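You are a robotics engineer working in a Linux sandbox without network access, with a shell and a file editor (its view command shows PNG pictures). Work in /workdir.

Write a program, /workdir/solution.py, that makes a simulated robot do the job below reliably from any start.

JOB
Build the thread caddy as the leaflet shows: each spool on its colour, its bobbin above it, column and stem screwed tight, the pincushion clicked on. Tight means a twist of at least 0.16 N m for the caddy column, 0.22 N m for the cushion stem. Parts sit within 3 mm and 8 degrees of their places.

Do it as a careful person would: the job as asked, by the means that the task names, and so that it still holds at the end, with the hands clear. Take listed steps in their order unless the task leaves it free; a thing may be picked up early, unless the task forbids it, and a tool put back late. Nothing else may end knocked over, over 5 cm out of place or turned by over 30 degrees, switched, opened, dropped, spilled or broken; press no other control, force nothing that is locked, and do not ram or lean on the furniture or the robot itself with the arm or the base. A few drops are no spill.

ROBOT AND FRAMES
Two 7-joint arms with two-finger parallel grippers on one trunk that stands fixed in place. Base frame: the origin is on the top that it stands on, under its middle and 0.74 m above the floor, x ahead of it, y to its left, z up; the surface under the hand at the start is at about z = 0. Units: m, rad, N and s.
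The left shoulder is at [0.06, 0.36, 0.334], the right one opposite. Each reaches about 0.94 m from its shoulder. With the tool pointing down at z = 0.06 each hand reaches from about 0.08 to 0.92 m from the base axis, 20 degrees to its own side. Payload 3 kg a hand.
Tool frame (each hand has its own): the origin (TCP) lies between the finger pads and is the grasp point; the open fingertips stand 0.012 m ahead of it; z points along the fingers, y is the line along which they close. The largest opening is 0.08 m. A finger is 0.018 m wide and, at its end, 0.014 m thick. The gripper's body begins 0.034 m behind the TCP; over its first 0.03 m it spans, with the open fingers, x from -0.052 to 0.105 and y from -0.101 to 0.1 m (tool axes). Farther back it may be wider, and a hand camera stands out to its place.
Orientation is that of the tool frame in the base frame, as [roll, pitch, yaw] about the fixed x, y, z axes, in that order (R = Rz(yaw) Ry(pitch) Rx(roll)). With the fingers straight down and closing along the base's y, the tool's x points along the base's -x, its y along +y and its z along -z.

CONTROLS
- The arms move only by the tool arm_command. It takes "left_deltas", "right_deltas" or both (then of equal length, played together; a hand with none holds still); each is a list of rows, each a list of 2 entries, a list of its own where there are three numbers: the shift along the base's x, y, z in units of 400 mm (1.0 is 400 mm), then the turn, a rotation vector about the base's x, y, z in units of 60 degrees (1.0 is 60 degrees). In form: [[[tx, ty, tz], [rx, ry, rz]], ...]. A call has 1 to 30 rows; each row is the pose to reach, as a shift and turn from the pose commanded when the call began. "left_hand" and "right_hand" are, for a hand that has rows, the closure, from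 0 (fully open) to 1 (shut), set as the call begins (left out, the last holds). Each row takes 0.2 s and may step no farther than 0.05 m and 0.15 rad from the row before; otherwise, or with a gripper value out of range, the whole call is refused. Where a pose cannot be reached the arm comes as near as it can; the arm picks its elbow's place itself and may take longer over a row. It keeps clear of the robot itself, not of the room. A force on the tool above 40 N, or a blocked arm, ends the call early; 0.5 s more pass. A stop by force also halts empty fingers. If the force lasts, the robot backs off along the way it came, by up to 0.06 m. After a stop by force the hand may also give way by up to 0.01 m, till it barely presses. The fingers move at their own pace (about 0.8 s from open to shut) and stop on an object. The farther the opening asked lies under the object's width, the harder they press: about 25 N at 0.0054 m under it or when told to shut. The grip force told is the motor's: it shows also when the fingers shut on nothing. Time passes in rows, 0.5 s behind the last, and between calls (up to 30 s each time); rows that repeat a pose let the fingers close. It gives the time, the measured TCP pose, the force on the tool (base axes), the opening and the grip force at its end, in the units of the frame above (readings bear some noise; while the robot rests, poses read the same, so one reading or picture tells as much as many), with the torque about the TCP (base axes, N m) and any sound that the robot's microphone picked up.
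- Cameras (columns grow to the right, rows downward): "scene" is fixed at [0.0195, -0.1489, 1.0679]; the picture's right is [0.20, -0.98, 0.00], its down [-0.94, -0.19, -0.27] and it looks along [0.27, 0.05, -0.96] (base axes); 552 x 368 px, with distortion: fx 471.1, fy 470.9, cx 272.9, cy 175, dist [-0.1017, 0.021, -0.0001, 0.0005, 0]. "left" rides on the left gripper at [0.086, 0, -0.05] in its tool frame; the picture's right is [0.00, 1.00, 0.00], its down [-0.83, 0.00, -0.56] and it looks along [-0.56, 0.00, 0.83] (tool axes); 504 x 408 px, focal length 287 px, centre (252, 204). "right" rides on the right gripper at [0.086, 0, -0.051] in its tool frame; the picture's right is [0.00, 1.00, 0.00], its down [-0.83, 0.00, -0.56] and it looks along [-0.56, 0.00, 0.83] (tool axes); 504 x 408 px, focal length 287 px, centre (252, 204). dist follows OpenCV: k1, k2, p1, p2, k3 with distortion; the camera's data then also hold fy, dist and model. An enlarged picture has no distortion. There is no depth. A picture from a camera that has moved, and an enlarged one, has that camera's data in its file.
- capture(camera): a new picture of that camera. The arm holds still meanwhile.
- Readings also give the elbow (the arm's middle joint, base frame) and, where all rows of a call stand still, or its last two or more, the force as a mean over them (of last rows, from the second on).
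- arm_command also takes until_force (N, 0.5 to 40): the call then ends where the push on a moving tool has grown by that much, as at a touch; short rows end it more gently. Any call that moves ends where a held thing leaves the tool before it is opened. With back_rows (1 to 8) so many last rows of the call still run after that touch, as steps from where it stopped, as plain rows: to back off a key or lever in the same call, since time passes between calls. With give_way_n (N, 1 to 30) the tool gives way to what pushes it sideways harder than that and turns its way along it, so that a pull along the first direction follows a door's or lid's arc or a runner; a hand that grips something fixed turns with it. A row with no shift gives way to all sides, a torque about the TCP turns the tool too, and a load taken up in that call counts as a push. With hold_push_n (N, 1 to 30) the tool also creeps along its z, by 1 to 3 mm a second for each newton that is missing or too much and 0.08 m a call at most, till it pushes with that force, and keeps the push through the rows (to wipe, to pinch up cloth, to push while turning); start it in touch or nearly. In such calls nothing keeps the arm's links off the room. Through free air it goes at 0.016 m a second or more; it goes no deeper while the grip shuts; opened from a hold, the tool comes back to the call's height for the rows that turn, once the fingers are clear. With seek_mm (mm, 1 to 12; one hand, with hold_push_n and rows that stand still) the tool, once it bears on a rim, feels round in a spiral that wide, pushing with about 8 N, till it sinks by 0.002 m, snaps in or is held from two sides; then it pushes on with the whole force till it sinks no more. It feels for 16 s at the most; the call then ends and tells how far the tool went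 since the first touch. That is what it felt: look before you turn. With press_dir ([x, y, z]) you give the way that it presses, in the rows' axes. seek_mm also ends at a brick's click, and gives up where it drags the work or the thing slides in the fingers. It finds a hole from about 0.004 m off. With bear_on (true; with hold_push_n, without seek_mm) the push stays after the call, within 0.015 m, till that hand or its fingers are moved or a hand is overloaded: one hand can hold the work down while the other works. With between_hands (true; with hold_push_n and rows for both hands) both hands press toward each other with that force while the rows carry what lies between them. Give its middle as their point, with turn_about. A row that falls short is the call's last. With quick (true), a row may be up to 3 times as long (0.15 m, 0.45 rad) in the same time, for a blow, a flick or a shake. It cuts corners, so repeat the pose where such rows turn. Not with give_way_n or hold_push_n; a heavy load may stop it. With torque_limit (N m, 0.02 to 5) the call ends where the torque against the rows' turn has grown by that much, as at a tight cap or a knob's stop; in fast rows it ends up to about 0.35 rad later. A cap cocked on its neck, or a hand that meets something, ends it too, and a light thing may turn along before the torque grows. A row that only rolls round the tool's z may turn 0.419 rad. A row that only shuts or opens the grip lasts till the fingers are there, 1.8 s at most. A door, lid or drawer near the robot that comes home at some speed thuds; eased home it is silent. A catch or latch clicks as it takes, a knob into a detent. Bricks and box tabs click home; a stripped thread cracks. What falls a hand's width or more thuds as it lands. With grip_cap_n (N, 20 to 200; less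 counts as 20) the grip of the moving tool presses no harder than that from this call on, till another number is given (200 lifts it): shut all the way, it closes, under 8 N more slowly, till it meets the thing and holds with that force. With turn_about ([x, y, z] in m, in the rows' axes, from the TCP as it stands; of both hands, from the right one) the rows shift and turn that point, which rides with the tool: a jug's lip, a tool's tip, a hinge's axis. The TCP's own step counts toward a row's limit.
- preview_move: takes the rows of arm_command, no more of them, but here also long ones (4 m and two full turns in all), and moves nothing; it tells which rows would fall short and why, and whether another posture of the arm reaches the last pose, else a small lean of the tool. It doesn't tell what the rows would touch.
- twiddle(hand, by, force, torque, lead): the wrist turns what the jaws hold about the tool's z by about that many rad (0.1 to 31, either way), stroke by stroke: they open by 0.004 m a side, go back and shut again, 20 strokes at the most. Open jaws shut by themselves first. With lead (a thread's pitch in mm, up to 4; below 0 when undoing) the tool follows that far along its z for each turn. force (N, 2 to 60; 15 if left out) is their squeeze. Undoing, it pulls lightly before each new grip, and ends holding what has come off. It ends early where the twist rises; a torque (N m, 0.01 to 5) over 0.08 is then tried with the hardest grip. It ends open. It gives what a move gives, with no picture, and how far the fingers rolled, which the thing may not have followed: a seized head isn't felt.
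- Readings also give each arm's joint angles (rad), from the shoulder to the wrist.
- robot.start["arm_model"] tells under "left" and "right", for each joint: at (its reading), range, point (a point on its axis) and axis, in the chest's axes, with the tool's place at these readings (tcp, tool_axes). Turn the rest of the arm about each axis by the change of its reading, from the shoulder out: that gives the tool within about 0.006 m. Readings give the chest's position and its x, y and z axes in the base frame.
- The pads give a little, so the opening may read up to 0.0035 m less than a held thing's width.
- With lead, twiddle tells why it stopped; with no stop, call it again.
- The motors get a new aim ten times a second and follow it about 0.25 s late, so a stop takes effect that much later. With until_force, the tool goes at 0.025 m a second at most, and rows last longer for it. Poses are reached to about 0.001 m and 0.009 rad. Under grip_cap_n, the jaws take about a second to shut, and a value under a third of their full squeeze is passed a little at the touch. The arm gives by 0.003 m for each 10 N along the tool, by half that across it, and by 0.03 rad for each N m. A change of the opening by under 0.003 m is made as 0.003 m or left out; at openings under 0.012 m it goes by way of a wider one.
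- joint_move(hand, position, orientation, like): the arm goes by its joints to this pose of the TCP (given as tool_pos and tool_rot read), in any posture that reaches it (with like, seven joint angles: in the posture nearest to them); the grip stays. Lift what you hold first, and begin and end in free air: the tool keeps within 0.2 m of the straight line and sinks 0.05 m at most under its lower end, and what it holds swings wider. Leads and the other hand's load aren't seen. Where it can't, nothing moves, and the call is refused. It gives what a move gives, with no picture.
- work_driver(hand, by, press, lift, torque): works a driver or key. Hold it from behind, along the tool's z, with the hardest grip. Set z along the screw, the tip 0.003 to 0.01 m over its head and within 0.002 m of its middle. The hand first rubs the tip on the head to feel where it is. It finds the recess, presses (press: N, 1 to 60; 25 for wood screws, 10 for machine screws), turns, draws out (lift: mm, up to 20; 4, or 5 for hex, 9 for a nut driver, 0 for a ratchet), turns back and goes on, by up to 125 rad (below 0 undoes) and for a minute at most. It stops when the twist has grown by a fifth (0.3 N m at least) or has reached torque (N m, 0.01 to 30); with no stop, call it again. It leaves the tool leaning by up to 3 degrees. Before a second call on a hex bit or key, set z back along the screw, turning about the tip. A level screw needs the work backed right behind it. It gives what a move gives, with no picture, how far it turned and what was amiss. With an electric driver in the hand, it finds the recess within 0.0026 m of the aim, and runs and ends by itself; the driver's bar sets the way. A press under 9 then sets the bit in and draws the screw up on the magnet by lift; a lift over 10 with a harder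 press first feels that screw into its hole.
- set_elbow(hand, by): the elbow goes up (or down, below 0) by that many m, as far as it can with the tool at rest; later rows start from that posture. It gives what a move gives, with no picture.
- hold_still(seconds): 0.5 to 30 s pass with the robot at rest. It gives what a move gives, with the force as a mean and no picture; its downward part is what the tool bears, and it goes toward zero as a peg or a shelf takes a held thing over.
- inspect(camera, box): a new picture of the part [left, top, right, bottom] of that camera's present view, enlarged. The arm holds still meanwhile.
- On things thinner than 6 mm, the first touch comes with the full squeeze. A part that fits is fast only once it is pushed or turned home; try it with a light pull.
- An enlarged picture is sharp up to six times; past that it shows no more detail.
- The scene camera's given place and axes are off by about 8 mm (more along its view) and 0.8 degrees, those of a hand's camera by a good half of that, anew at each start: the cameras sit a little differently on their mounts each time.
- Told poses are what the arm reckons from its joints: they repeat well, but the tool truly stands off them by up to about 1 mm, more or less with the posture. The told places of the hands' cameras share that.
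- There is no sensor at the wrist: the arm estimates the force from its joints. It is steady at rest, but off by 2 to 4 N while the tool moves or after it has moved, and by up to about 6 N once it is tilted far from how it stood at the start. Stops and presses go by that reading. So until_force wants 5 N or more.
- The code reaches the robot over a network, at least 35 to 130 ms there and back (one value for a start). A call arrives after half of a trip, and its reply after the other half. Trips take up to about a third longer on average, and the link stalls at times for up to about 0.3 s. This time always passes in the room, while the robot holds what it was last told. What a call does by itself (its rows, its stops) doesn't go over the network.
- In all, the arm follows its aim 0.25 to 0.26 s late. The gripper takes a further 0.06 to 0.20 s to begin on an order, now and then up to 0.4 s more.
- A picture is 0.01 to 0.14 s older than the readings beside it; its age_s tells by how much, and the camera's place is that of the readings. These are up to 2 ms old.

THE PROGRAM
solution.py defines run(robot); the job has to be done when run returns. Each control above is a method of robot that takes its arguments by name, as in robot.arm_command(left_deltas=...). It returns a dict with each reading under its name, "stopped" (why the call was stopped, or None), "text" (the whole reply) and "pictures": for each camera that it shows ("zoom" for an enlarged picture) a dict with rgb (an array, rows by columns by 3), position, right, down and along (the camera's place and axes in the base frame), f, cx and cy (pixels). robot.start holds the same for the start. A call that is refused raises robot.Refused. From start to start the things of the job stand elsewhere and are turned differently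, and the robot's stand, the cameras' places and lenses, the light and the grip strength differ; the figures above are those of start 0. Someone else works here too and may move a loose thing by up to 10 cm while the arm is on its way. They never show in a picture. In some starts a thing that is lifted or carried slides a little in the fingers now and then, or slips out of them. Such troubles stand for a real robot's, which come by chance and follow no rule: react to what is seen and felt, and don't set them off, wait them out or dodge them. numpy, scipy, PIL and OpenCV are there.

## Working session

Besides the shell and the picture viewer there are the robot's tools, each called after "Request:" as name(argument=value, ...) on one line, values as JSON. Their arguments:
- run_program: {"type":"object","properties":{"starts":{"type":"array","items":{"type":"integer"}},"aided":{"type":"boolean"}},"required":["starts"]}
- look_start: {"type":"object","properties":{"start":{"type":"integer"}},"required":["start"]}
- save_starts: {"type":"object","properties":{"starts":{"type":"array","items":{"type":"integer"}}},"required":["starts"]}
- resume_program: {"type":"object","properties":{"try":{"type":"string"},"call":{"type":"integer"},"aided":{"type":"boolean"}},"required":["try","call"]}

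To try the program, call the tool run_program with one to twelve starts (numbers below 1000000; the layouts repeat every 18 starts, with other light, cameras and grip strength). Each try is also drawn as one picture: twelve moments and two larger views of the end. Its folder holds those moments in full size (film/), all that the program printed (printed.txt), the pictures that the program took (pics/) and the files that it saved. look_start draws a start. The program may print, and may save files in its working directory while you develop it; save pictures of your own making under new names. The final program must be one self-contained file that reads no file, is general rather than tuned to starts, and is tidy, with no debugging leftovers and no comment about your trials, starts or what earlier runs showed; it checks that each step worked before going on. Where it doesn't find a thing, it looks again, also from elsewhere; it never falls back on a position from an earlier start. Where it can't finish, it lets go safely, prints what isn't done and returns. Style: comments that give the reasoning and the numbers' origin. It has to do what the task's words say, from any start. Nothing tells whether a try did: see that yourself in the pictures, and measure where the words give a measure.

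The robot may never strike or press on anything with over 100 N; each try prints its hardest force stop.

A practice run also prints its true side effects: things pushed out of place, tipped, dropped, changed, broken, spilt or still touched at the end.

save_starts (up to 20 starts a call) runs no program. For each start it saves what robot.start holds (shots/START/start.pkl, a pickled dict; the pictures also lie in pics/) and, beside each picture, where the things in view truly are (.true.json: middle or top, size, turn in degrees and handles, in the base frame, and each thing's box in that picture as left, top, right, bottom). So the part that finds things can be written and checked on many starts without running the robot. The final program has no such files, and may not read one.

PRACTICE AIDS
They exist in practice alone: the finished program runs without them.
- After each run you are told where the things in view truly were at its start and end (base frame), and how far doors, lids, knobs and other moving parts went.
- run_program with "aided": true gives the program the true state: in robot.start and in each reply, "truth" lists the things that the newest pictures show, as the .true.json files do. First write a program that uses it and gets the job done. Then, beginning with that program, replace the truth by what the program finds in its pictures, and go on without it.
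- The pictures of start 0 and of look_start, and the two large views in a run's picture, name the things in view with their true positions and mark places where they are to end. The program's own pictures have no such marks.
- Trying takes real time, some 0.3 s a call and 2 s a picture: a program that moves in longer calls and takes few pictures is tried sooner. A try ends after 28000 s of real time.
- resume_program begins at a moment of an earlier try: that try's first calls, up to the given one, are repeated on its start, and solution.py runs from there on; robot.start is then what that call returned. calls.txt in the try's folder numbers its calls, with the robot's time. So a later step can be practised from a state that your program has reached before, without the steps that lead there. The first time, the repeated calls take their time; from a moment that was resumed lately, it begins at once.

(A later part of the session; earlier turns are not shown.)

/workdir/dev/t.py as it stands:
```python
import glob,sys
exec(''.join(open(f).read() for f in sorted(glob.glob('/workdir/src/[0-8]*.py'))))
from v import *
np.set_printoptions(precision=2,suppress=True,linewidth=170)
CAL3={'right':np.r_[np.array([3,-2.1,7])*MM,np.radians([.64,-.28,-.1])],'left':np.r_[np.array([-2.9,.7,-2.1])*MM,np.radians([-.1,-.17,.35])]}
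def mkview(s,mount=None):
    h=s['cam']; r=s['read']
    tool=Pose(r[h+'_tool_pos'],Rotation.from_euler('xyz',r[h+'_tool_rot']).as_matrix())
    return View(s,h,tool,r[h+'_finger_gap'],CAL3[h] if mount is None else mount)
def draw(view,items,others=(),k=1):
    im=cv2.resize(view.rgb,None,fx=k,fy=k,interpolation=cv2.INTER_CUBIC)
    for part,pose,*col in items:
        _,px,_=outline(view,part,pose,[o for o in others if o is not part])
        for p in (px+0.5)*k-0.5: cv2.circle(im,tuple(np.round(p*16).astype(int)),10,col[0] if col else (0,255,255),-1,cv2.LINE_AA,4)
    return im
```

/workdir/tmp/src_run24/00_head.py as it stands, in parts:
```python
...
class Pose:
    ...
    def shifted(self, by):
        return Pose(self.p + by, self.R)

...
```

Request:
run_program(starts=[15,20,18,22,27,31], aided=true)

```text
start 15: the program ran to its end; ended at 2628 s after 1259 calls; force stops 0; side effects: none; picture: runs/025_start15/film.png
truly, at the start (base frame, m): caddy tier middle [0.414, -0.146, 0.043], turned -89.0 degrees; silk spool middle [0.309, -0.036, 0.029], turned 165.0 degrees; silk bobbin middle [0.294, 0.397, 0.01], turned -63.0 degrees; silk spool middle [0.485, 0.306, 0.029], turned -101.0 degrees; silk bobbin middle [0.286, -0.088, 0.01], turned 45.0 degrees; silk spool middle [0.439, 0.47, 0.029], turned -101.0 degrees; silk bobbin middle [0.131, -0.16, 0.006], turned 141.0 degrees; silk spool middle [0.411, 0.317, 0.029], turned -101.0 degrees; silk bobbin middle [0.267, -0.026, 0.01], turned -89.0 degrees; silk spool middle [0.382, -0.024, 0.029], turned -89.0 degrees; silk bobbin middle [0.34, 0.479, 0.01], turned 87.0 degrees; silk spool middle [0.425, 0.393, 0.029], turned -101.0 degrees; silk bobbin middle [0.25, -0.134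, 0.01], turned 165.0 degrees; silk spool middle [0.368, 0.42, 0.029], turned 170.0 degrees; silk bobbin middle [0.363, 0.311, 0.01], turned -33.0 degrees; silk spool middle [0.366, 0.358, 0.029], turned -101.0 degrees
truly, at the end (base frame, m): caddy tier middle [0.321, 0.151, 0.149], turned 66.0 degrees; silk spool middle [0.309, -0.036, 0.029], turned 165.0 degrees; silk bobbin middle [0.294, 0.397, 0.01], turned -63.0 degrees; silk spool middle [0.485, 0.306, 0.029], turned -101.0 degrees; silk bobbin middle [0.286, -0.088, 0.01], turned 45.0 degrees; silk spool middle [0.439, 0.47, 0.029], turned -101.0 degrees; silk bobbin middle [0.131, -0.16, 0.006], turned 141.0 degrees; silk spool middle [0.411, 0.317, 0.029], turned -101.0 degrees; silk bobbin middle [0.267, -0.026, 0.01], turned -89.0 degrees; silk spool middle [0.382, -0.024, 0.029], turned -89.0 degrees; silk bobbin middle [0.34, 0.479, 0.01], turned 87.0 degrees; silk spool middle [0.425, 0.393, 0.029], turned -101.0 degrees; silk bobbin middle [0.25, -0.134, 0.01], turned 165.0 degrees; silk spool middle [0.368, 0.42, 0.029], turned 170.0 degrees; silk bobbin middle [0.363, 0.311, 0.01], turned -33.0 degrees; silk spool middle [0.366, 0.358, 0.029], turned -101.0 degrees
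56 rolled 0.035 strokes 2 the twist at the wrist rose to the torqu heard  [('tier', -105.0)]
tier left shot 57 rolled 0.035 strokes 2 the twist at the wrist rose to the torqu heard  [('tier', -105.0)]
grip 31.3
pressed shot 60 rolled 0.035 strokes 2 the twist at the wrist rose to the torqu heard  [('tier', -105.0)]
  probe g 31.9 -121:0.59
  after probe shot 61 rolled 0.035 strokes 2  heard  [('tier', -105.0)]
stem by 0.6 tq 0.44 f 60 shot 62 rolled 0.017 strokes 2 the twist at the wrist rose to the torqu heard  [('tier', -105.0)]
stem by 0.6 tq 0.55 f 60 shot 63 rolled 0.017 strokes 2 the twist at the wrist rose to the torqu heard  [('tier', -113.0)]
stem by 0.6 tq 0.7 f 60 shot 64 rolled 0.593 strokes 1 - heard  [('tier', -142.0)]
stem by 0.6 tq 1.0 f 60 shot 65 rolled 0.593 strokes 1 - heard  [('tier', -168.0)]
stem: the stem does not sit on its place
grip 31.9
pressed shot 78 rolled 0.593 strokes 1 - heard  [('tier', -168.0)]
  probe g 31.6 -111:0.63
  after probe shot 79 rolled 0.593 strokes 1  heard  [('tier', -169.0)]
stem by 0.6 tq 0.44 f 60 shot 80 rolled 0.017 strokes 2 the twist at the wrist rose to the torqu heard  [('tier', -177.0)]
stem by 0.6 tq 0.55 f 60 shot 81 rolled 0.035 strokes 2 the twist at the wrist rose to the torqu heard  [('tier', 172.0)]
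stem by 0.6 tq 0.7 f 60 shot 82 rolled 0.593 strokes 1 - heard  [('tier', 142.0)]
stem by 0.6 tq 1.0 f 60 shot 83 rolled 0.593 strokes 1 - heard  [('tier', 122.0)]
stem: the stem does not sit on its place
stem: the left arm would fall short
stem: the right arm would fall short
stem: the stem is not to be found
stem: the stem is not to be found
stem: the left arm would fall short
grip 31.8
pressed shot 187 rolled 0.593 strokes 1 - heard  [('tier', 122.0)]
  probe g 31.9 59:0.65
  after probe shot 188 rolled 0.593 strokes 1  heard  [('tier', 122.0)]
stem by 0.6 tq 0.44 f 60 shot 189 rolled 0.0 strokes 2 the twist at the wrist rose to the torqu heard  [('tier', 123.0)]
stem by 0.6 tq 0.55 f 60 shot 190 rolled 0.192 strokes 2 the twist at the wrist rose to the torqu heard  [('tier', 109.0)]
stem by 0.6 tq 0.7 f 60 shot 191 rolled 0.593 strokes 1 - heard  [('tier', 82.0)]
stem by 0.6 tq 1.0 f 60 shot 192 rolled 0.593 strokes 1 - heard  [('tier', 66.0)]
stem: the stem does not sit on its place
stem: the stem is not to be found
stem: the left arm would fall short
stem: the stem is not to be found
stem: the stem is not to be found
stem: the left arm would fall short
stem: the right arm would fall short

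start 20: the program ran to its end; ended at 1861 s after 849 calls; force stops 0; side effects: none; picture: runs/025_start20/film.png
truly, at the start (base frame, m): caddy tier middle [0.446, -0.255, 0.043], turned -79.0 degrees; silk spool middle [0.346, -0.155, 0.029], turned 44.0 degrees; silk bobbin middle [0.262, 0.251, 0.01], turned -89.0 degrees; silk spool middle [0.438, 0.204, 0.029], turned -89.0 degrees; silk bobbin middle [0.337, -0.225, 0.01], turned 94.0 degrees; silk spool middle [0.36, 0.356, 0.029], turned -89.0 degrees; silk bobbin middle [0.181, -0.345, 0.006], turned 160.0 degrees; silk spool middle [0.363, 0.2, 0.029], turned -89.0 degrees; silk bobbin middle [0.281, -0.162, 0.01], turned -79.0 degrees; silk spool middle [0.394, -0.141, 0.029], turned -79.0 degrees; silk bobbin middle [0.249, 0.361, 0.01], turned -122.0 degrees; silk spool middle [0.362, 0.278, 0.029], turned -89.0 degrees; silk bobbin middle [0.323, -0.272, 0.01], turned -166.0 degrees; silk spool middle [0.309, 0.327, 0.029], turned -89.0 degrees; silk bobbin middle [0.263, 0.212, 0.01], turned 120.0 degrees; silk spool middle [0.31, 0.232, 0.029], turned -89.0 degrees
truly, at the end (base frame, m): caddy tier middle [0.299, 0.047, 0.149], turned -125.0 degrees; silk spool middle [0.346, -0.155, 0.029], turned 44.0 degrees; silk bobbin middle [0.262, 0.251, 0.01], turned -89.0 degrees; silk spool middle [0.438, 0.204, 0.029], turned -89.0 degrees; silk spool middle [0.36, 0.356, 0.029], turned -89.0 degrees; silk bobbin middle [0.181, -0.345, 0.006], turned 160.0 degrees; silk spool middle [0.363, 0.2, 0.029], turned -89.0 degrees; silk bobbin middle [0.281, -0.162, 0.01], turned -79.0 degrees; silk spool middle [0.394, -0.141, 0.029], turned -79.0 degrees; silk bobbin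 middle [0.249, 0.361, 0.01], turned -122.0 degrees; silk spool middle [0.362, 0.278, 0.029], turned -89.0 degrees; silk bobbin middle [0.323, -0.272, 0.01], turned -166.0 degrees; silk spool middle [0.309, 0.327, 0.029], turned -89.0 degrees; silk bobbin middle [0.263, 0.212, 0.01], turned 120.0 degrees; silk spool middle [0.31, 0.232, 0.029], turned -89.0 degrees; silk bobbin middle [0.256, 0.304, 0.01], turned -89.0 degrees
column: the left arm was stopped: stopped (left hand): the held thing left the tool; the commanded pose is now the measured one
grip 24.8
pressed shot 30 rolled None strokes None  heard  [('tier', -79.0)]
column by 30 tq 0.2 f 20 shot 31 rolled 17.104 strokes 6 - heard  [('tier', -79.0)]
column by 30 tq 0.2 f 20 shot 32 rolled 7.854 strokes 5 the twist at the wrist rose to the torqu heard  [('tier', -79.0)]
column by 1 tq 0.32 f 60 shot 33 rolled 0.017 strokes 2 the twist at the wrist rose to the torqu heard  [('tier', -79.0)]
  probe g 24.8 69:0.55
  after probe shot 34 rolled 0.017 strokes 2  heard  [('tier', -79.0)]
grip 25.2
pressed shot 49 rolled 0.017 strokes 2  heard  [('tier', -87.0)]
stem by 6 tq 0.28 f 20 shot 50 rolled 6.004 strokes 3 - heard  [('tier', -87.0)]
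stem by 6 tq 0.28 f 20 shot 51 rolled 6.004 strokes 3 - heard  [('tier', -87.0)]
stem by 6 tq 0.28 f 20 shot 52 rolled 6.004 strokes 4 - heard  [('tier', -87.0)]
stem by 6 tq 0.28 f 20 shot 53 rolled 6.004 strokes 4 - heard  [('tier', -87.0)]
stem by 6 tq 0.28 f 20 shot 54 rolled 1.431 strokes 3 the twist at the wrist rose to the torqu heard  [('tier', -89.0)]
stem by 1 tq 0.32 f 60 shot 55 rolled 0.017 strokes 2 the twist at the wrist rose to the torqu heard  [('tier', -96.0)]
stem by 1 tq 0.38 f 60 shot 56 rolled 0.035 strokes 2 the twist at the wrist rose to the torqu heard  [('tier', -105.0)]
stem: the stem does not sit on its place
grip 25.1
pressed shot 69 rolled 0.035 strokes 2 the twist at the wrist rose to the torqu heard  [('tier', -105.0)]
stem by 6 tq 0.28 f 20 shot 70 rolled 0.035 strokes 2 the twist at the wrist rose to the torqu heard  [('tier', -107.0)]
stem by 1 tq 0.32 f 60 shot 71 rolled 0.017 strokes 2 the twist at the wrist rose to the torqu heard  [('tier', -112.0)]
stem by 1 tq 0.38 f 60 shot 72 rolled 0.035 strokes 2 the twist at the wrist rose to the torqu heard  [('tier', -118.0)]
stem: the stem does not sit on its place
stem: the stem is not to be found
stem: the stem is not to be found
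stem: the stem is not to be found
stem: the stem is not to be found

start 18: the program ran to its end; ended at 1639 s after 725 calls; force stops 0; side effects: none; picture: runs/025_start18/film.png
truly, at the start (base frame, m): caddy tier middle [0.383, -0.416, 0.043], turned -85.0 degrees; silk spool middle [0.283, -0.304, 0.029], turned -85.0 degrees; silk bobbin middle [0.179, 0.096, 0.01], turned -173.0 degrees; silk spool middle [0.369, 0.035, 0.029], turned -91.0 degrees; silk bobbin middle [0.281, -0.356, 0.01], turned 88.0 degrees; silk spool middle [0.296, 0.189, 0.029], turned -91.0 degrees; silk spool middle [0.294, 0.033, 0.029], turned -91.0 degrees; silk bobbin middle [0.234, -0.372, 0.01], turned 5.0 degrees; silk spool middle [0.343, -0.297, 0.029], turned -85.0 degrees; silk bobbin middle [0.196, 0.194, 0.01], turned -91.0 degrees; silk spool middle [0.295, 0.111, 0.029], turned -91.0 degrees; silk bobbin middle [0.292, -0.413, 0.01], turned 23.0 degrees; silk spool middle [0.25, 0.184, 0.029], turned -117.0 degrees; silk bobbin middle [0.194, 0.032, 0.01], turned -91.0 degrees; silk spool middle [0.247, 0.085, 0.029], turned -75.0 degrees; silk bobbin middle [0.19, 0.14, 0.01], turned -91.0 degrees
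truly, at the end (base frame, m): caddy tier middle [0.261, -0.126, 0.149], turned -168.0 degrees; silk spool middle [0.283, -0.304, 0.029], turned -85.0 degrees; silk bobbin middle [0.179, 0.096, 0.01], turned -173.0 degrees; silk spool middle [0.369, 0.035, 0.029], turned -91.0 degrees; silk bobbin middle [0.281, -0.356, 0.01], turned 88.0 degrees; silk spool middle [0.296, 0.189, 0.029], turned -91.0 degrees; silk spool middle [0.294, 0.033, 0.029], turned -91.0 degrees; silk bobbin middle [0.234, -0.372, 0.01], turned 5.0 degrees; silk spool middle [0.343, -0.297, 0.029], turned -85.0 degrees; silk bobbin middle [0.196, 0.194, 0.01], turned -91.0 degrees; silk spool middle [0.295, 0.111, 0.029], turned -91.0 degrees; silk bobbin middle [0.292, -0.413, 0.01], turned 23.0 degrees; silk spool middle [0.25, 0.184, 0.029], turned -117.0 degrees; silk bobbin middle [0.194, 0.032, 0.01], turned -91.0 degrees; silk spool middle [0.247, 0.085, 0.029], turned -75.0 degrees; silk bobbin middle [0.19, 0.14, 0.01], turned -91.0 degrees
)]
stem by 6 tq 0.28 f 20 shot 43 rolled 6.004 strokes 3 - heard  [('tier', -87.0)]
stem by 6 tq 0.28 f 20 shot 44 rolled 6.004 strokes 3 - heard  [('tier', -87.0)]
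stem by 6 tq 0.28 f 20 shot 45 rolled 6.004 strokes 3 - heard  [('tier', -87.0)]
stem by 6 tq 0.28 f 20 shot 46 rolled 1.1 strokes 3 the twist at the wrist rose to the torqu heard  [('tier', -83.0)]
stem by 1 tq 0.32 f 60 shot 47 rolled 0.017 strokes 2 the twist at the wrist rose to the torqu heard  [('tier', -91.0)]
stem by 1 tq 0.38 f 60 shot 48 rolled 0.035 strokes 2 the twist at the wrist rose to the torqu heard  [('tier', -98.0)]
l 1.40 hd  120 p 0.25 d0
tier gripped shot 51 rolled 0.035 strokes 2 the twist at the wrist rose to the torqu heard  [('tier', -98.0)]
  F [ 2.1 -0.6  0.7]
tier turned -2 shot 52 rolled 0.035 strokes 2 the twist at the wrist rose to the torqu heard  [('tier', -98.0)]
  F [ 4.4 -0.8 -0.1]
tier turned -4 shot 53 rolled 0.035 strokes 2 the twist at the wrist rose to the torqu heard  [('tier', -99.0)]
  F [ 4.6 -2.2 -0.2]
tier turned -6 shot 54 rolled 0.035 strokes 2 the twist at the wrist rose to the torqu heard  [('tier', -100.0)]
  F [ 0.3 -4.2  0.9]
tier turned 0 shot 55 rolled 0.035 strokes 2 the twist at the wrist rose to the torqu heard  [('tier', -98.0)]
  F [ 1.1 -5.6 -0.4]
tier turned 3 shot 56 rolled 0.035 strokes 2 the twist at the wrist rose to the torqu heard  [('tier', -97.0)]
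tier left shot 57 rolled 0.035 strokes 2 the twist at the wrist rose to the torqu heard  [('tier', -97.0)]
grip 42.9
pressed shot 60 rolled 0.035 strokes 2 the twist at the wrist rose to the torqu heard  [('tier', -97.0)]
  probe g 42.9 18:0.47 17:0.80
  after probe shot 61 rolled 0.035 strokes 2  heard  [('tier', -99.0)]
stem by 0.6 tq 0.44 f 60 shot 62 rolled 0.017 strokes 2 the twist at the wrist rose to the torqu heard  [('tier', -103.0)]
stem by 0.6 tq 0.55 f 60 shot 63 rolled 0.017 strokes 2 the twist at the wrist rose to the torqu heard  [('tier', -107.0)]
stem by 0.6 tq 0.7 f 60 shot 64 rolled 0.593 strokes 1 - heard  [('tier', -136.0)]
stem by 0.6 tq 1.0 f 60 shot 65 rolled 0.593 strokes 1 - heard  [('tier', -168.0)]
stem: the stem does not sit on its place
stem: the right arm would fall short
stem: the right arm was stopped: stopped (right hand): the arm was blocked (arm near the robot's body); the commanded pose is now the measured one
stem: the stem is not to be found
stem: the stem is not to be found
stem: the stem is not to be found
stem: the stem is not to be found

start 22: the program ran to its end; ended at 923 s after 408 calls; force stops 2, the hardest at 121 N; side effects: none; picture: runs/025_start22/film.png
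truly, at the start (base frame, m): caddy tier middle [0.385, -0.035, 0.043], turned -84.0 degrees; silk spool middle [0.282, 0.074, 0.029], turned -84.0 degrees; silk bobbin middle [0.194, 0.485, 0.01], turned -88.0 degrees; silk spool middle [0.37, 0.441, 0.029], turned -88.0 degrees; silk bobbin middle [0.281, 0.024, 0.01], turned 1.0 degrees; silk spool middle [0.291, 0.592, 0.029], turned -88.0 degrees; silk spool middle [0.296, 0.436, 0.029], turned -88.0 degrees; silk bobbin middle [0.24, 0.007, 0.01], turned 5.0 degrees; silk spool middle [0.341, 0.083, 0.029], turned -84.0 degrees; silk bobbin middle [0.191, 0.592, 0.01], turned -88.0 degrees; silk spool middle [0.293, 0.514, 0.029], turned -88.0 degrees; silk spool middle [0.24, 0.562, 0.029], turned -88.0 degrees; silk bobbin middle [0.242, 0.413, 0.01], turned 52.0 degrees; silk spool middle [0.243, 0.467, 0.029], turned -88.0 degrees; silk bobbin middle [0.187, 0.538, 0.01], turned -88.0 degrees; caddy column middle [0.369, 0.596, 0.065], turned -88.0 degrees
truly, at the end (base frame, m): caddy tier middle [0.253, 0.252, 0.149], turned 116.0 degrees; silk spool middle [0.282, 0.074, 0.029], turned -84.0 degrees; silk bobbin middle [0.194, 0.485, 0.01], turned -88.0 degrees; silk spool middle [0.37, 0.441, 0.029], turned -88.0 degrees; silk bobbin middle [0.281, 0.024, 0.01], turned 1.0 degrees; silk spool middle [0.291, 0.592, 0.029], turned -88.0 degrees; silk spool middle [0.296, 0.436, 0.029], turned -88.0 degrees; silk bobbin middle [0.24, 0.007, 0.01], turned 5.0 degrees; silk spool middle [0.341, 0.083, 0.029], turned -84.0 degrees; silk bobbin middle [0.191, 0.592, 0.01], turned -88.0 degrees; silk spool middle [0.293, 0.514, 0.029], turned -88.0 degrees; silk bobbin middle [0.239, -0.041, 0.01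], turned -84.0 degrees; silk spool middle [0.24, 0.562, 0.029], turned -88.0 degrees; silk bobbin middle [0.242, 0.413, 0.01], turned 52.0 degrees; silk spool middle [0.243, 0.467, 0.029], turned -88.0 degrees; silk bobbin middle [0.187, 0.538, 0.01], turned -88.0 degrees
p 0.25 d0
tier gripped shot 67 rolled 0.017 strokes 2 the twist at the wrist rose to the torqu heard  [('tier', -93.0)]
  F [4.1 0.3 0.3]
tier turned -2 shot 68 rolled 0.017 strokes 2 the twist at the wrist rose to the torqu heard  [('tier', -93.0)]
  F [ 4.8 -0.6  0. ]
tier turned -4 shot 69 rolled 0.017 strokes 2 the twist at the wrist rose to the torqu heard  [('tier', -94.0)]
  F [ 5. -1.  0.]
tier turned -6 shot 70 rolled 0.017 strokes 2 the twist at the wrist rose to the torqu heard  [('tier', -94.0)]
  F [-0.3 -5.3 -1.1]
tier turned 0 shot 71 rolled 0.017 strokes 2 the twist at the wrist rose to the torqu heard  [('tier', -93.0)]
  F [ 1.9 -4.2 -0.5]
tier turned 3 shot 72 rolled 0.017 strokes 2 the twist at the wrist rose to the torqu heard  [('tier', -92.0)]
tier left shot 73 rolled 0.017 strokes 2 the twist at the wrist rose to the torqu heard  [('tier', -92.0)]
grip 38.0
pressed shot 76 rolled 0.017 strokes 2 the twist at the wrist rose to the torqu heard  [('tier', -92.0)]
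  probe g 37.7 -61:0.73
  after probe shot 77 rolled 0.017 strokes 2  heard  [('tier', -92.0)]
stem by 0.6 tq 0.44 f 60 shot 78 rolled 0.017 strokes 2 the twist at the wrist rose to the torqu heard  [('tier', -98.0)]
stem by 0.6 tq 0.55 f 60 shot 79 rolled 0.017 strokes 2 the twist at the wrist rose to the torqu heard  [('tier', -113.0)]
stem by 0.6 tq 0.7 f 60 shot 80 rolled 0.593 strokes 1 - heard  [('tier', -145.0)]
stem by 0.6 tq 1.0 f 60 shot 81 rolled 0.593 strokes 1 - heard  [('tier', -177.0)]
stem: the stem does not sit on its place
stem: the left arm was stopped: stopped (left hand): the force on the tool passed its limit at 105 N (the readings are from after the stop); the commanded pose is now the measured one
stem: the left arm was stopped: stopped (left hand): the force on the tool passed its limit at 121 N (the readings are from after the stop); the commanded pose is now the measured one
grip 38.3
pressed shot 112 rolled 0.593 strokes 1 - heard  [('tier', -177.0)]
  probe g 38.1 69:0.85
  after probe shot 113 rolled 0.593 strokes 1  heard  [('tier', -177.0)]
stem by 0.6 tq 0.44 f 60 shot 114 rolled 0.017 strokes 2 the twist at the wrist rose to the torqu heard  [('tier', 178.0)]
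stem by 0.6 tq 0.55 f 60 shot 115 rolled 0.017 strokes 2 the twist at the wrist rose to the torqu heard  [('tier', 172.0)]
stem by 0.6 tq 0.7 f 60 shot 116 rolled 0.593 strokes 1 - heard  [('tier', 148.0)]
stem by 0.6 tq 1.0 f 60 shot 117 rolled 0.593 strokes 1 - heard  [('tier', 116.0)]

start 27: the program ran to its end; ended at 2402 s after 1152 calls; force stops 0; side effects: none; picture: runs/025_start27/film.png
truly, at the start (base frame, m): caddy tier middle [0.438, -0.274, 0.043], turned -84.0 degrees; silk spool middle [0.317, -0.168, 0.029], turned 33.0 degrees; silk bobbin middle [0.246, 0.245, 0.01], turned -84.0 degrees; silk spool middle [0.425, 0.212, 0.029], turned -84.0 degrees; silk bobbin middle [0.264, -0.222, 0.01], turned -30.0 degrees; silk spool middle [0.336, 0.357, 0.029], turned -84.0 degrees; silk bobbin middle [0.178, -0.35, 0.006], turned -82.0 degrees; silk spool middle [0.351, 0.202, 0.029], turned -84.0 degrees; silk bobbin middle [0.264, -0.162, 0.01], turned -100.0 degrees; silk spool middle [0.396, -0.155, 0.029], turned -84.0 degrees; silk bobbin middle [0.236, 0.352, 0.01], turned -84.0 degrees; silk spool middle [0.343, 0.28, 0.029], turned -84.0 degrees; silk bobbin middle [0.279, -0.275, 0.01], turned -68.0 degrees; silk spool middle [0.287, 0.324, 0.029], turned -84.0 degrees; silk bobbin middle [0.252, 0.19, 0.01], turned -84.0 degrees; silk spool middle [0.294, 0.257, 0.029], turned -46.0 degrees
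truly, at the end (base frame, m): caddy tier middle [0.304, 0.021, 0.149], turned -103.0 degrees; silk spool middle [0.317, -0.168, 0.029], turned 33.0 degrees; silk bobbin middle [0.246, 0.245, 0.01], turned -84.0 degrees; silk spool middle [0.425, 0.212, 0.029], turned -84.0 degrees; silk bobbin middle [0.264, -0.222, 0.01], turned -30.0 degrees; silk spool middle [0.336, 0.357, 0.029], turned -84.0 degrees; silk bobbin middle [0.178, -0.35, 0.006], turned -82.0 degrees; silk spool middle [0.351, 0.202, 0.029], turned -84.0 degrees; silk bobbin middle [0.264, -0.162, 0.01], turned -100.0 degrees; silk spool middle [0.396, -0.155, 0.029], turned -84.0 degrees; silk bobbin middle [0.236, 0.352, 0.01], turned -84.0 degrees; silk spool middle [0.343, 0.28, 0.029], turned -84.0 degrees; silk bobbin middle [0.279, -0.275, 0.01], turned -68.0 degrees; silk spool middle [0.287, 0.324, 0.029], turned -84.0 degrees; silk bobbin middle [0.252, 0.19, 0.01], turned -84.0 degrees; silk spool middle [0.294, 0.257, 0.029], turned -46.0 degrees
grip 25.3
pressed shot 22 rolled None strokes None  heard  [('tier', -84.0)]
column by 30 tq 0.2 f 20 shot 23 rolled 18.326 strokes 7 - heard  [('tier', -84.0)]
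column by 30 tq 0.2 f 20 shot 24 rolled 6.353 strokes 5 the twist at the wrist rose to the torqu heard  [('tier', -84.0)]
column by 1 tq 0.32 f 60 shot 25 rolled 0.035 strokes 2 the twist at the wrist rose to the torqu heard  [('tier', -84.0)]
  probe g 24.5 -127:0.26 -129:0.38 -131:0.33 -134:0.09 -136:0.20 -139:0.23 -141:0.12 -144:0.04
  after probe shot 26 rolled 0.035 strokes 2  heard  [('tier', -84.0)]
grip 24.9
pressed shot 41 rolled 0.035 strokes 2  heard  [('tier', -86.0)]
stem by 6 tq 0.28 f 20 shot 42 rolled 6.004 strokes 4 - heard  [('tier', -86.0)]
stem by 6 tq 0.28 f 20 shot 43 rolled 6.004 strokes 4 - heard  [('tier', -86.0)]
stem by 6 tq 0.28 f 20 shot 44 rolled 6.004 strokes 4 - heard  [('tier', -86.0)]
stem by 6 tq 0.28 f 20 shot 45 rolled 6.004 strokes 4 - heard  [('tier', -86.0)]
stem by 6 tq 0.28 f 20 shot 46 rolled 1.484 strokes 3 the twist at the wrist rose to the torqu heard  [('tier', -91.0)]
stem by 1 tq 0.32 f 60 shot 47 rolled 0.017 strokes 2 the twist at the wrist rose to the torqu heard  [('tier', -98.0)]
stem by 1 tq 0.38 f 60 shot 48 rolled 0.035 strokes 2 the twist at the wrist rose to the torqu heard  [('tier', -103.0)]
stem: the stem does not sit on its place
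stem: the stem is not to be found
stem: the stem is not to be found
stem: the stem is not to be found
stem: the right arm would fall short
stem: the stem is not to be found
stem: the stem is not to be found
stem: the stem is not to be found
stem: the stem is not to be found

start 31: the program ran to its end; ended at 3194 s after 1432 calls; force stops 0; side effects: none; picture: runs/025_start31/film.png
truly, at the start (base frame, m): caddy tier middle [0.385, -0.3, 0.043], turned -90.0 degrees; silk spool middle [0.286, -0.277, 0.029], turned -107.0 degrees; silk bobbin middle [0.285, 0.167, 0.01], turned -5.0 degrees; silk spool middle [0.424, 0.185, 0.029], turned -90.0 degrees; silk bobbin middle [0.241, -0.233, 0.01], turned -90.0 degrees; silk spool middle [0.35, 0.339, 0.029], turned -90.0 degrees; silk bobbin middle [0.218, -0.356, 0.01], turned 55.0 degrees; silk spool middle [0.349, 0.183, 0.029], turned -90.0 degrees; silk bobbin middle [0.254, -0.199, 0.01], turned -12.0 degrees; silk spool middle [0.356, -0.177, 0.029], turned -90.0 degrees; silk bobbin middle [0.25, 0.343, 0.01], turned -90.0 degrees; silk spool middle [0.349, 0.261, 0.029], turned -90.0 degrees; silk bobbin middle [0.29, -0.167, 0.01], turned 96.0 degrees; silk spool middle [0.298, 0.311, 0.029], turned -90.0 degrees; silk bobbin middle [0.249, 0.181, 0.01], turned -90.0 degrees; silk spool middle [0.297, 0.216, 0.029], turned -90.0 degrees
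truly, at the end (base frame, m): caddy tier middle [0.284, 0.007, 0.149], turned 137.0 degrees; silk spool middle [0.286, -0.277, 0.029], turned -107.0 degrees; silk bobbin middle [0.285, 0.167, 0.01], turned -5.0 degrees; silk spool middle [0.424, 0.185, 0.029], turned -90.0 degrees; silk bobbin middle [0.241, -0.233, 0.01], turned -90.0 degrees; silk spool middle [0.35, 0.339, 0.029], turned -90.0 degrees; silk bobbin middle [0.218, -0.356, 0.01], turned 55.0 degrees; silk spool middle [0.349, 0.183, 0.029], turned -90.0 degrees; silk bobbin middle [0.254, -0.199, 0.01], turned -12.0 degrees; silk spool middle [0.356, -0.177, 0.029], turned -90.0 degrees; silk bobbin middle [0.25, 0.343, 0.01], turned -90.0 degrees; silk spool middle [0.349, 0.261, 0.029], turned -90.0 degrees; silk bobbin middle [0.29, -0.167, 0.01], turned 96.0 degrees; silk spool middle [0.298, 0.311, 0.029], turned -90.0 degrees; silk bobbin middle [0.249, 0.181, 0.01], turned -90.0 degrees; silk spool middle [0.297, 0.216, 0.029], turned -90.0 degrees
t 52 rolled 0.035 strokes 2 the twist at the wrist rose to the torqu heard  [('tier', -93.0)]
  F [-2.9  5.5  0.8]
tier turned -4 shot 53 rolled 0.035 strokes 2 the twist at the wrist rose to the torqu heard  [('tier', -94.0)]
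  F [-3.2  5.6  1.1]
tier turned -6 shot 54 rolled 0.035 strokes 2 the twist at the wrist rose to the torqu heard  [('tier', -95.0)]
  F [4.2 1.1 0.5]
tier turned 0 shot 55 rolled 0.035 strokes 2 the twist at the wrist rose to the torqu heard  [('tier', -95.0)]
  F [ 4.8  0.7 -0.1]
tier turned 3 shot 56 rolled 0.035 strokes 2 the twist at the wrist rose to the torqu heard  [('tier', -93.0)]
tier left shot 57 rolled 0.035 strokes 2 the twist at the wrist rose to the torqu heard  [('tier', -93.0)]
grip 34.1
pressed shot 60 rolled 0.035 strokes 2 the twist at the wrist rose to the torqu heard  [('tier', -93.0)]
  probe g 33.9 158:0.27 156:0.29 154:0.49 152:0.65
  after probe shot 61 rolled 0.035 strokes 2  heard  [('tier', -95.0)]
stem by 0.6 tq 0.44 f 60 shot 62 rolled 0.017 strokes 2 the twist at the wrist rose to the torqu heard  [('tier', -97.0)]
stem by 0.6 tq 0.55 f 60 shot 63 rolled 0.035 strokes 2 the twist at the wrist rose to the torqu heard  [('tier', -110.0)]
stem by 0.6 tq 0.7 f 60 shot 64 rolled 0.593 strokes 1 - heard  [('tier', -139.0)]
stem by 0.6 tq 1.0 f 60 shot 65 rolled 0.593 strokes 1 - heard  [('tier', -164.0)]
stem: the stem does not sit on its place
grip 34.3
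pressed shot 78 rolled 0.593 strokes 1 - heard  [('tier', -164.0)]
  probe g 32.0 178:0.38 176:0.23 174:0.20 172:0.45 170:0.53
  after probe shot 79 rolled 0.593 strokes 1  heard  [('tier', -164.0)]
stem by 0.6 tq 0.44 f 60 shot 80 rolled 0.017 strokes 2 the twist at the wrist rose to the torqu heard  [('tier', -172.0)]
stem by 0.6 tq 0.55 f 60 shot 81 rolled 0.017 strokes 2 the twist at the wrist rose to the torqu heard  [('tier', -179.0)]
stem by 0.6 tq 0.7 f 60 shot 82 rolled 0.593 strokes 1 - heard  [('tier', 155.0)]
stem by 0.6 tq 1.0 f 60 shot 83 rolled 0.593 strokes 2 - heard  [('tier', 137.0)]
stem: the stem does not sit on its place
stem: the right arm would fall short
stem: the right arm would fall short
stem: the stem is not to be found
stem: the stem is not to be found
stem: the right arm would fall short
stem: the stem is not to be found
stem: the stem is not to be found
stem: the stem is not to be found
stem: the right arm would fall short
stem: the stem is not to be found
stem: the right arm would fall short
stem: the stem is not to be found
```

```bash
cd /workdir
grep -n "passed its limit" runs/025_start22/log.txt | cut -c1-220; n=$(grep -n "passed its limit" runs/025_start22/log.txt | head -1 | cut -d: -f1); sed -n "$((n-50)),$((n+45))p" runs/025_start22/log.txt | cut -c1-170
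```

```text
431:  c317 t756 l joint  -> [786.5 438.6 280.9] gap 41.0 F[-0.2 -1.3  5. ] g1 dq 0.19 stopped (left hand): the force on the tool passed its limit at 105 N (the readings are from after the stop); the commanded pose is now
432:  SETBACK in recover : the left arm was stopped: stopped (left hand): the force on the tool passed its limit at 105 N (the readings are from after the stop); the commanded pose is now the measured one (last agreement
468:  c351 t821 l joint  -> [785.9 439.5 281. ] gap 41.0 F[-2.6 -1.5  2.5] g1 dq 0.19 stopped (left hand): the force on the tool passed its limit at 121 N (the readings are from after the stop); the commanded pose is now
469:  SETBACK in recover : the left arm was stopped: stopped (left hand): the force on the tool passed its limit at 121 N (the readings are from after the stop); the commanded pose is now the measured one (last agreement
  shot 79 f 495
  c274 t679 r twidd {'by': 0.6, 'force': 60, 'torque': 0.7, 'lead': 1.25} -> [252.9 249.9 212.3] gap 70.2 F[ 0.2 -0.1  0.9] g0  
     TEXT fingers rolled: 0.593 strokes: 1
  shot 80 f 489
  c276 t685 r twidd {'by': 0.6, 'force': 60, 'torque': 1.0, 'lead': 1.25} -> [253.4 249.9 212.4] gap 70.2 F[-0.2  0.1 -1.2] g0  
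     TEXT fingers rolled: 0.593 strokes: 1
  shot 81 f 484
  c278 t686 r arm_c {'right_hand': 0.275} -> [253.4 249.9 212.3] gap 58.3 F[-0.2 -0.1 -1.2] g0  
  c279 t687 r arm_c  -> [253.4 249.1 251.9] gap 58.3 F[ 0.1  0.4 -1. ] g0  
  c280 t688 r arm_c  -> [253.4 249.4 251.8] gap 58.3 F[-0.1  0.3 -0.8] g0  
  shot 82 f 613
  NOT ON PIN 0.33
  SETBACK in check_seat : the stem does not sit on its place (last agreement 0.33)
  RECOVER
  c282 t689 l hold_ {'seconds': 1.0} -> [246.8 790.9 712.5] gap 41.0 F[ 0.4 -2.1 -0.7] g0  
  c283 t692 r joint  -> [599.4 -35.6 471.7] gap 58.3 F[-0.5 -0.8  0.7] g0  
  c284 t694 r joint  -> [ 584.3 -489.   657.4] gap 58.3 F[ 0.  -1.6  0. ] g0  
  c285 t696 r joint  -> [ 246.8 -789.7  712.7] gap 58.3 F[-0.1  0.1 -0.4] g0  
  c286 t698 l joint  -> [404.1 647.4 559.3] gap 41.0 F[ 0.5 -0.2  0.4] g0  
  c287 t700 l joint  -> [400.4 449.8 360. ] gap 41.0 F[0.4 0.5 2. ] g0  
  shot 83 f 287
  c289 t702 l joint  -> [399.7 119.5 360. ] gap 41.0 F[1.1 0.  1.6] g0  
  shot 84 f 287
  c291 t705 l joint  -> [419.6  68.7 355.5] gap 41.0 F[-0.7  0.  -0.1] g0  
  c292 t708 l joint  -> [420.1   0.3 370. ] gap 41.0 F[ 0.3  0.1 -1.2] g0  
  shot 85 f 287
  c294 t709 l joint  -> [470.2 219.5 379.4] gap 41.0 F[-0.5 -1.8 -1.1] g0  
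  c295 t710 l joint  -> [419.7 400.4 369.8] gap 41.0 F[ 0.5 -0.8 -0.9] g0  
  shot 86 f 287
  c297 t712 l joint  -> [449.8 547.2 509.3] gap 41.0 F[ 0.8 -1.  -1.7] g0  
  c298 t714 l joint  -> [382.1 725.  597.1] gap 41.0 F[ 0.7 -0.6 -0.6] g0  
  c299 t716 l joint  -> [247.  790.5 713.1] gap 41.0 F[ 0.6 -2.9 -0.6] g0  
  c300 t719 r joint  -> [ 450.9 -568.8  559.2] gap 58.3 F[-0.6  0.3 -0.5] g0  
  c301 t721 r joint  -> [ 399.3 -299.5  359.8] gap 58.3 F[ 0.8 -1.6  0.4] g0  
  shot 87 f 287
  c303 t723 r joint  -> [399.6   0.2 360. ] gap 58.3 F[-0.5 -2.7 -0.3] g0  
  shot 88 f 287
  c305 t725 r joint  -> [425.9  89.3 359.1] gap 58.3 F[ 0.5 -2.1 -1.2] g0  
  c306 t728 r joint  -> [419.7 199.2 370. ] gap 58.3 F[ 1.6 -0.8 -0.5] g0  
  shot 89 f 287
  c308 t729 r joint  -> [477.1 -43.4 406.6] gap 58.3 F[ 0.2 -0.1 -0.3] g0  
  c309 t731 r joint  -> [ 419.5 -250.1  369.6] gap 58.3 F[ 1.  -0.2 -0.7] g0  
  shot 90 f 287
  c311 t734 r joint  -> [419.2 -11.6 384.4] gap 58.3 F[-0.5 -1.8 -1.5] g0  
  c312 t737 r joint  -> [263.8 227.9 338.3] gap 58.3 F[-0.7 -1.1 -0.7] g0  
  shot 91 f 984
  NOT ON PIN 0.20
  c314 t749 r joint  -> [ 616.3 -286.1  606.3] gap 58.3 F[-0.6 -0.8 -0.2] g0  
  c315 t751 r joint  -> [ 245.7 -792.   713. ] gap 58.3 F[ 1.2  0.2 -1.1] g0  
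  c316 t754 l joint  -> [626.8 566.4 635.6] gap 41.0 F[-1.2 -0.8  0.3] g0  
  c317 t756 l joint  -> [786.5 438.6 280.9] gap 41.0 F[-0.2 -1.3  5. ] g1 dq 0.19 stopped (left hand): the force on the tool passed its limit at 105 N (the readings are f
  SETBACK in recover : the left arm was stopped: stopped (left hand): the force on the tool passed its limit at 105 N (the readings are from after the stop); the commande
  RECOVER
  c318 t757 l hold_ {'seconds': 1.0} -> [786.5 438.6 281. ] gap 41.0 F[-0.3 -1.3  4.8] g0  
  c319 t760 l joint  -> [624.4 467.3 368.5] gap 41.0 F[-0.3 -0.7  0.3] g0  
  c320 t763 l joint  -> [400.  449.7 359.3] gap 41.0 F[-1.1  0.1  1.7] g0  
  shot 92 f 287
  c322 t765 l joint  -> [400.2 119.6 359.8] gap 41.0 F[-0.6  1.7  1.4] g0  
  shot 93 f 287
  c324 t767 l joint  -> [420.2  68.7 355.3] gap 41.0 F[-0.5  0.2  0.5] g0  
  c325 t770 l joint  -> [420.1   0.  369.6] gap 41.0 F[ 0.7 -0.6 -1. ] g0  
  shot 94 f 287
  c327 t772 l joint  -> [470.1 218.7 379.7] gap 41.0 F[ 0.7 -2.3  0.2] g0  
  c328 t773 l joint  -> [419.9 400.5 369.8] gap 41.0 F[ 0.9 -1.8 -2.2] g0  
  shot 95 f 287
  c330 t775 l joint  -> [449.5 547.8 508. ] gap 41.0 F[ 2.  -2.1 -2.4] g0  
  c331 t777 l joint  -> [382.2 724.5 596.8] gap 41.0 F[-0.1 -2.4 -0.2] g0  
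  c332 t779 l joint  -> [246.7 790.9 713. ] gap 41.0 F[-0.1 -1.1 -0.9] g0  
  c333 t781 r joint  -> [ 450.7 -567.   564.1] gap 58.3 F[ 0.  -0.4 -0.7] g0  
  c334 t783 r joint  -> [ 400.  -300.7  360.1] gap 58.3 F[ 1.5 -1.2 -0.9] g0  
  shot 96 f 287
  c336 t784 r joint  -> [399.8   0.2 359.6] gap 58.3 F[-0.2 -0.3 -1.4] g0  
  shot 97 f 287
  c338 t787 r joint  -> [426.3  89.6 358.2] gap 58.3 F[ 0.6 -2.3 -0.3] g0  
  c339 t790 r joint  -> [420.  199.9 369.8] gap 58.3 F[-0.1 -0.5 -0.7] g0  
  shot 98 f 287
  c341 t791 r joint  -> [477.3 -44.1 405.5] gap 58.3 F[-0.4  1.   0.1] g0  
  c342 t793 r joint  -> [ 419.7 -250.2  369.6] gap 58.3 F[0.  1.2 0.2] g0  
  shot 99 f 287
  c344 t797 r joint  -> [419.3 -11.9 383.9] gap 58.3 F[ 0.1 -1.7 -0.8] g0  
  c345 t799 r joint  -> [263.6 227.7 338. ] gap 58.3 F[ 0.1 -0.1 -0.6] g0  
  shot 100 f 984
  NOT ON PIN 0.22
  c347 t811 r joint  -> [577.3 -64.7 523.4] gap 58.3 F[-0.1 -1.9 -0.4] g0  
  c348 t814 r joint  -> [ 562.7 -500.2  667.1] gap 58.3 F[-0.4  0.3 -0.8] g0  
  c349 t815 r joint  -> [ 246.6 -790.2  711.8] gap 58.3 F[ 0.4 -0.4 -1.3] g0  
  c350 t818 l joint  -> [627.1 570.7 632.4] gap 41.0 F[ 0.4 -0.3 -0.3] g0  
  c351 t821 l joint  -> [785.9 439.5 281. ] gap 41.0 F[-2.6 -1.5  2.5] g1 dq 0.19 stopped (left hand): the force on the tool passed its limit at 121 N (the readings are f
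  SETBACK in recover : the left arm was stopped: stopped (left hand): the force on the tool passed its limit at 121 N (the readings are from after the stop); the commande
  RECOVER
  c352 t822 l hold_ {'seconds': 1.0} -> [786.  439.4 281. ] gap 41.0 F[-1.6 -1.6  1. ] g0  
  c353 t826 l joint  -> [624.5 470.4 367.2] gap 41.0 F[-0.1 -0.2  1.6] g0  
  c354 t828 l joint  -> [399.6 450.1 360.1] gap 41.0 F[ 0.2 -0.3  2.5] g0  
  shot 101 f 287
  c356 t830 l joint  -> [399.9 120.2 360. ] gap 41.0 F[0.3 0.  1.9] g0  
  shot 102 f 287
```

View /workdir/runs/025_start22/film.png

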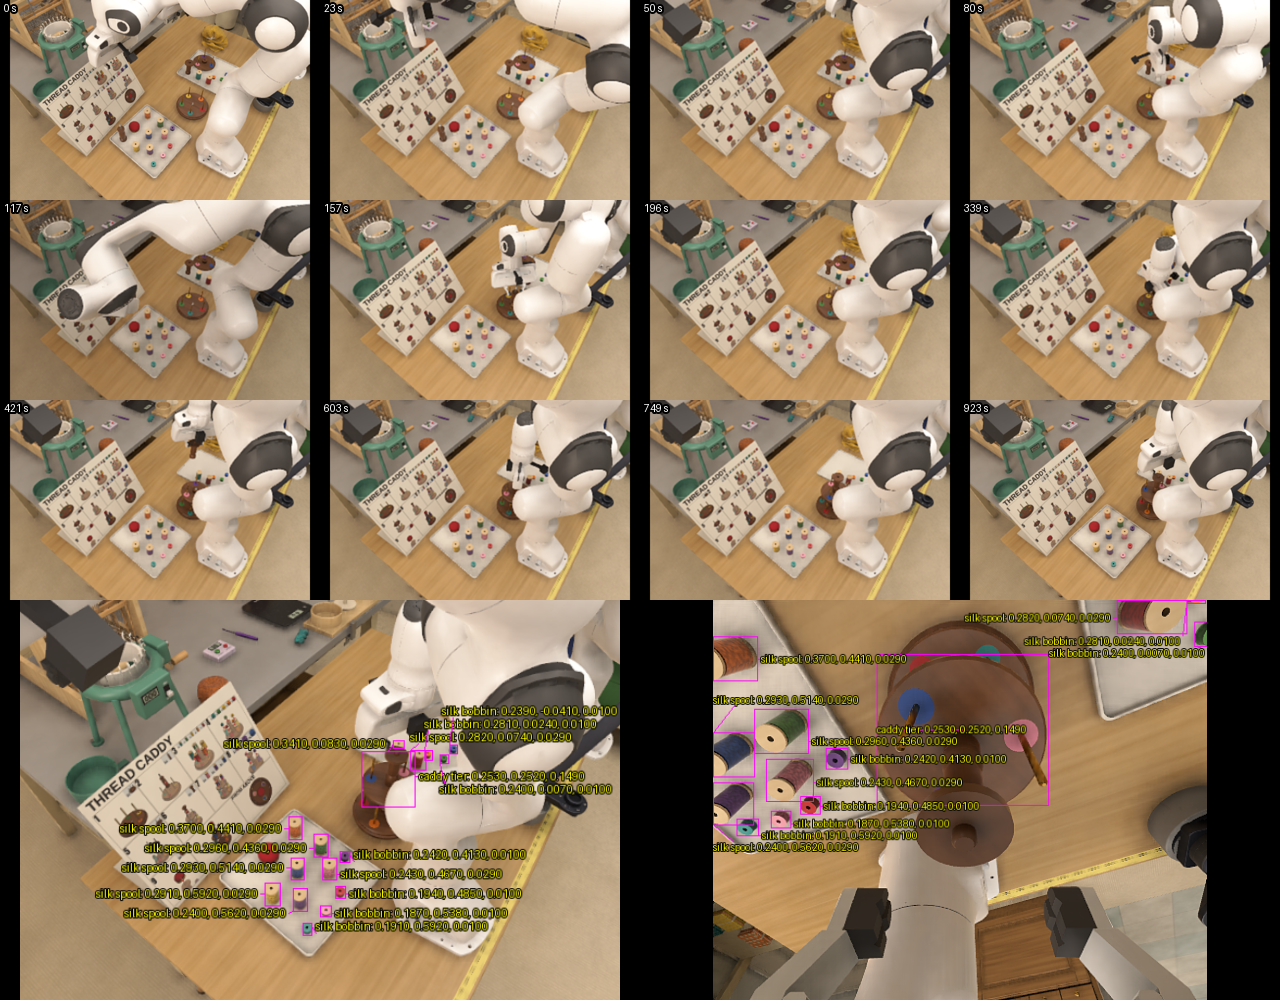

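```bash
cd /workdir/dev; cat show.py; python3 show.py 25 22 85,86,89,90,91,82 3 1.2 raw
```

```text
from t import *
# python3 show.py RUN START idx,idx,.. [cols] [scale] : pictures with the program's beliefs drawn in
def parts_of(s):
    out=[]
    for n,(p,R,f) in s['scene'].items():
        w=n.split(); out.append(Part(w[-1],w[0] if len(w)>1 else None).at(Pose(p,R)))
    return out
def view_of(s): return mkview(s,s['mount'])
def load1(run,st,i): return pickle.load(open(glob.glob(f'/workdir/runs/{int(run):03d}_start{st}')[0]+'/shot%03d.pkl'%i,'rb'))
if __name__=='__main__':
    ims=[]; idx=eval(sys.argv[3]); 
    for i in idx:
        s=load1(sys.argv[1],sys.argv[2],i); v=view_of(s); ps=parts_of(s)
        items=[(p,p.pose) for p in ps]
        if s['load']:
            w=s['load'][0].split(); L=Part(w[-1]).at(v.tool*Pose(*s['load'][1:])); items.append((L,L.pose,(255,0,255))); ps.append(L)
        ims.append(v.rgb if len(sys.argv)>6 else draw(v,items,ps))
    grid(ims,int(sys.argv[4]) if len(sys.argv)>4 else 3,scale=float(sys.argv[5]) if len(sys.argv)>5 else 1,labels=list(idx))
```

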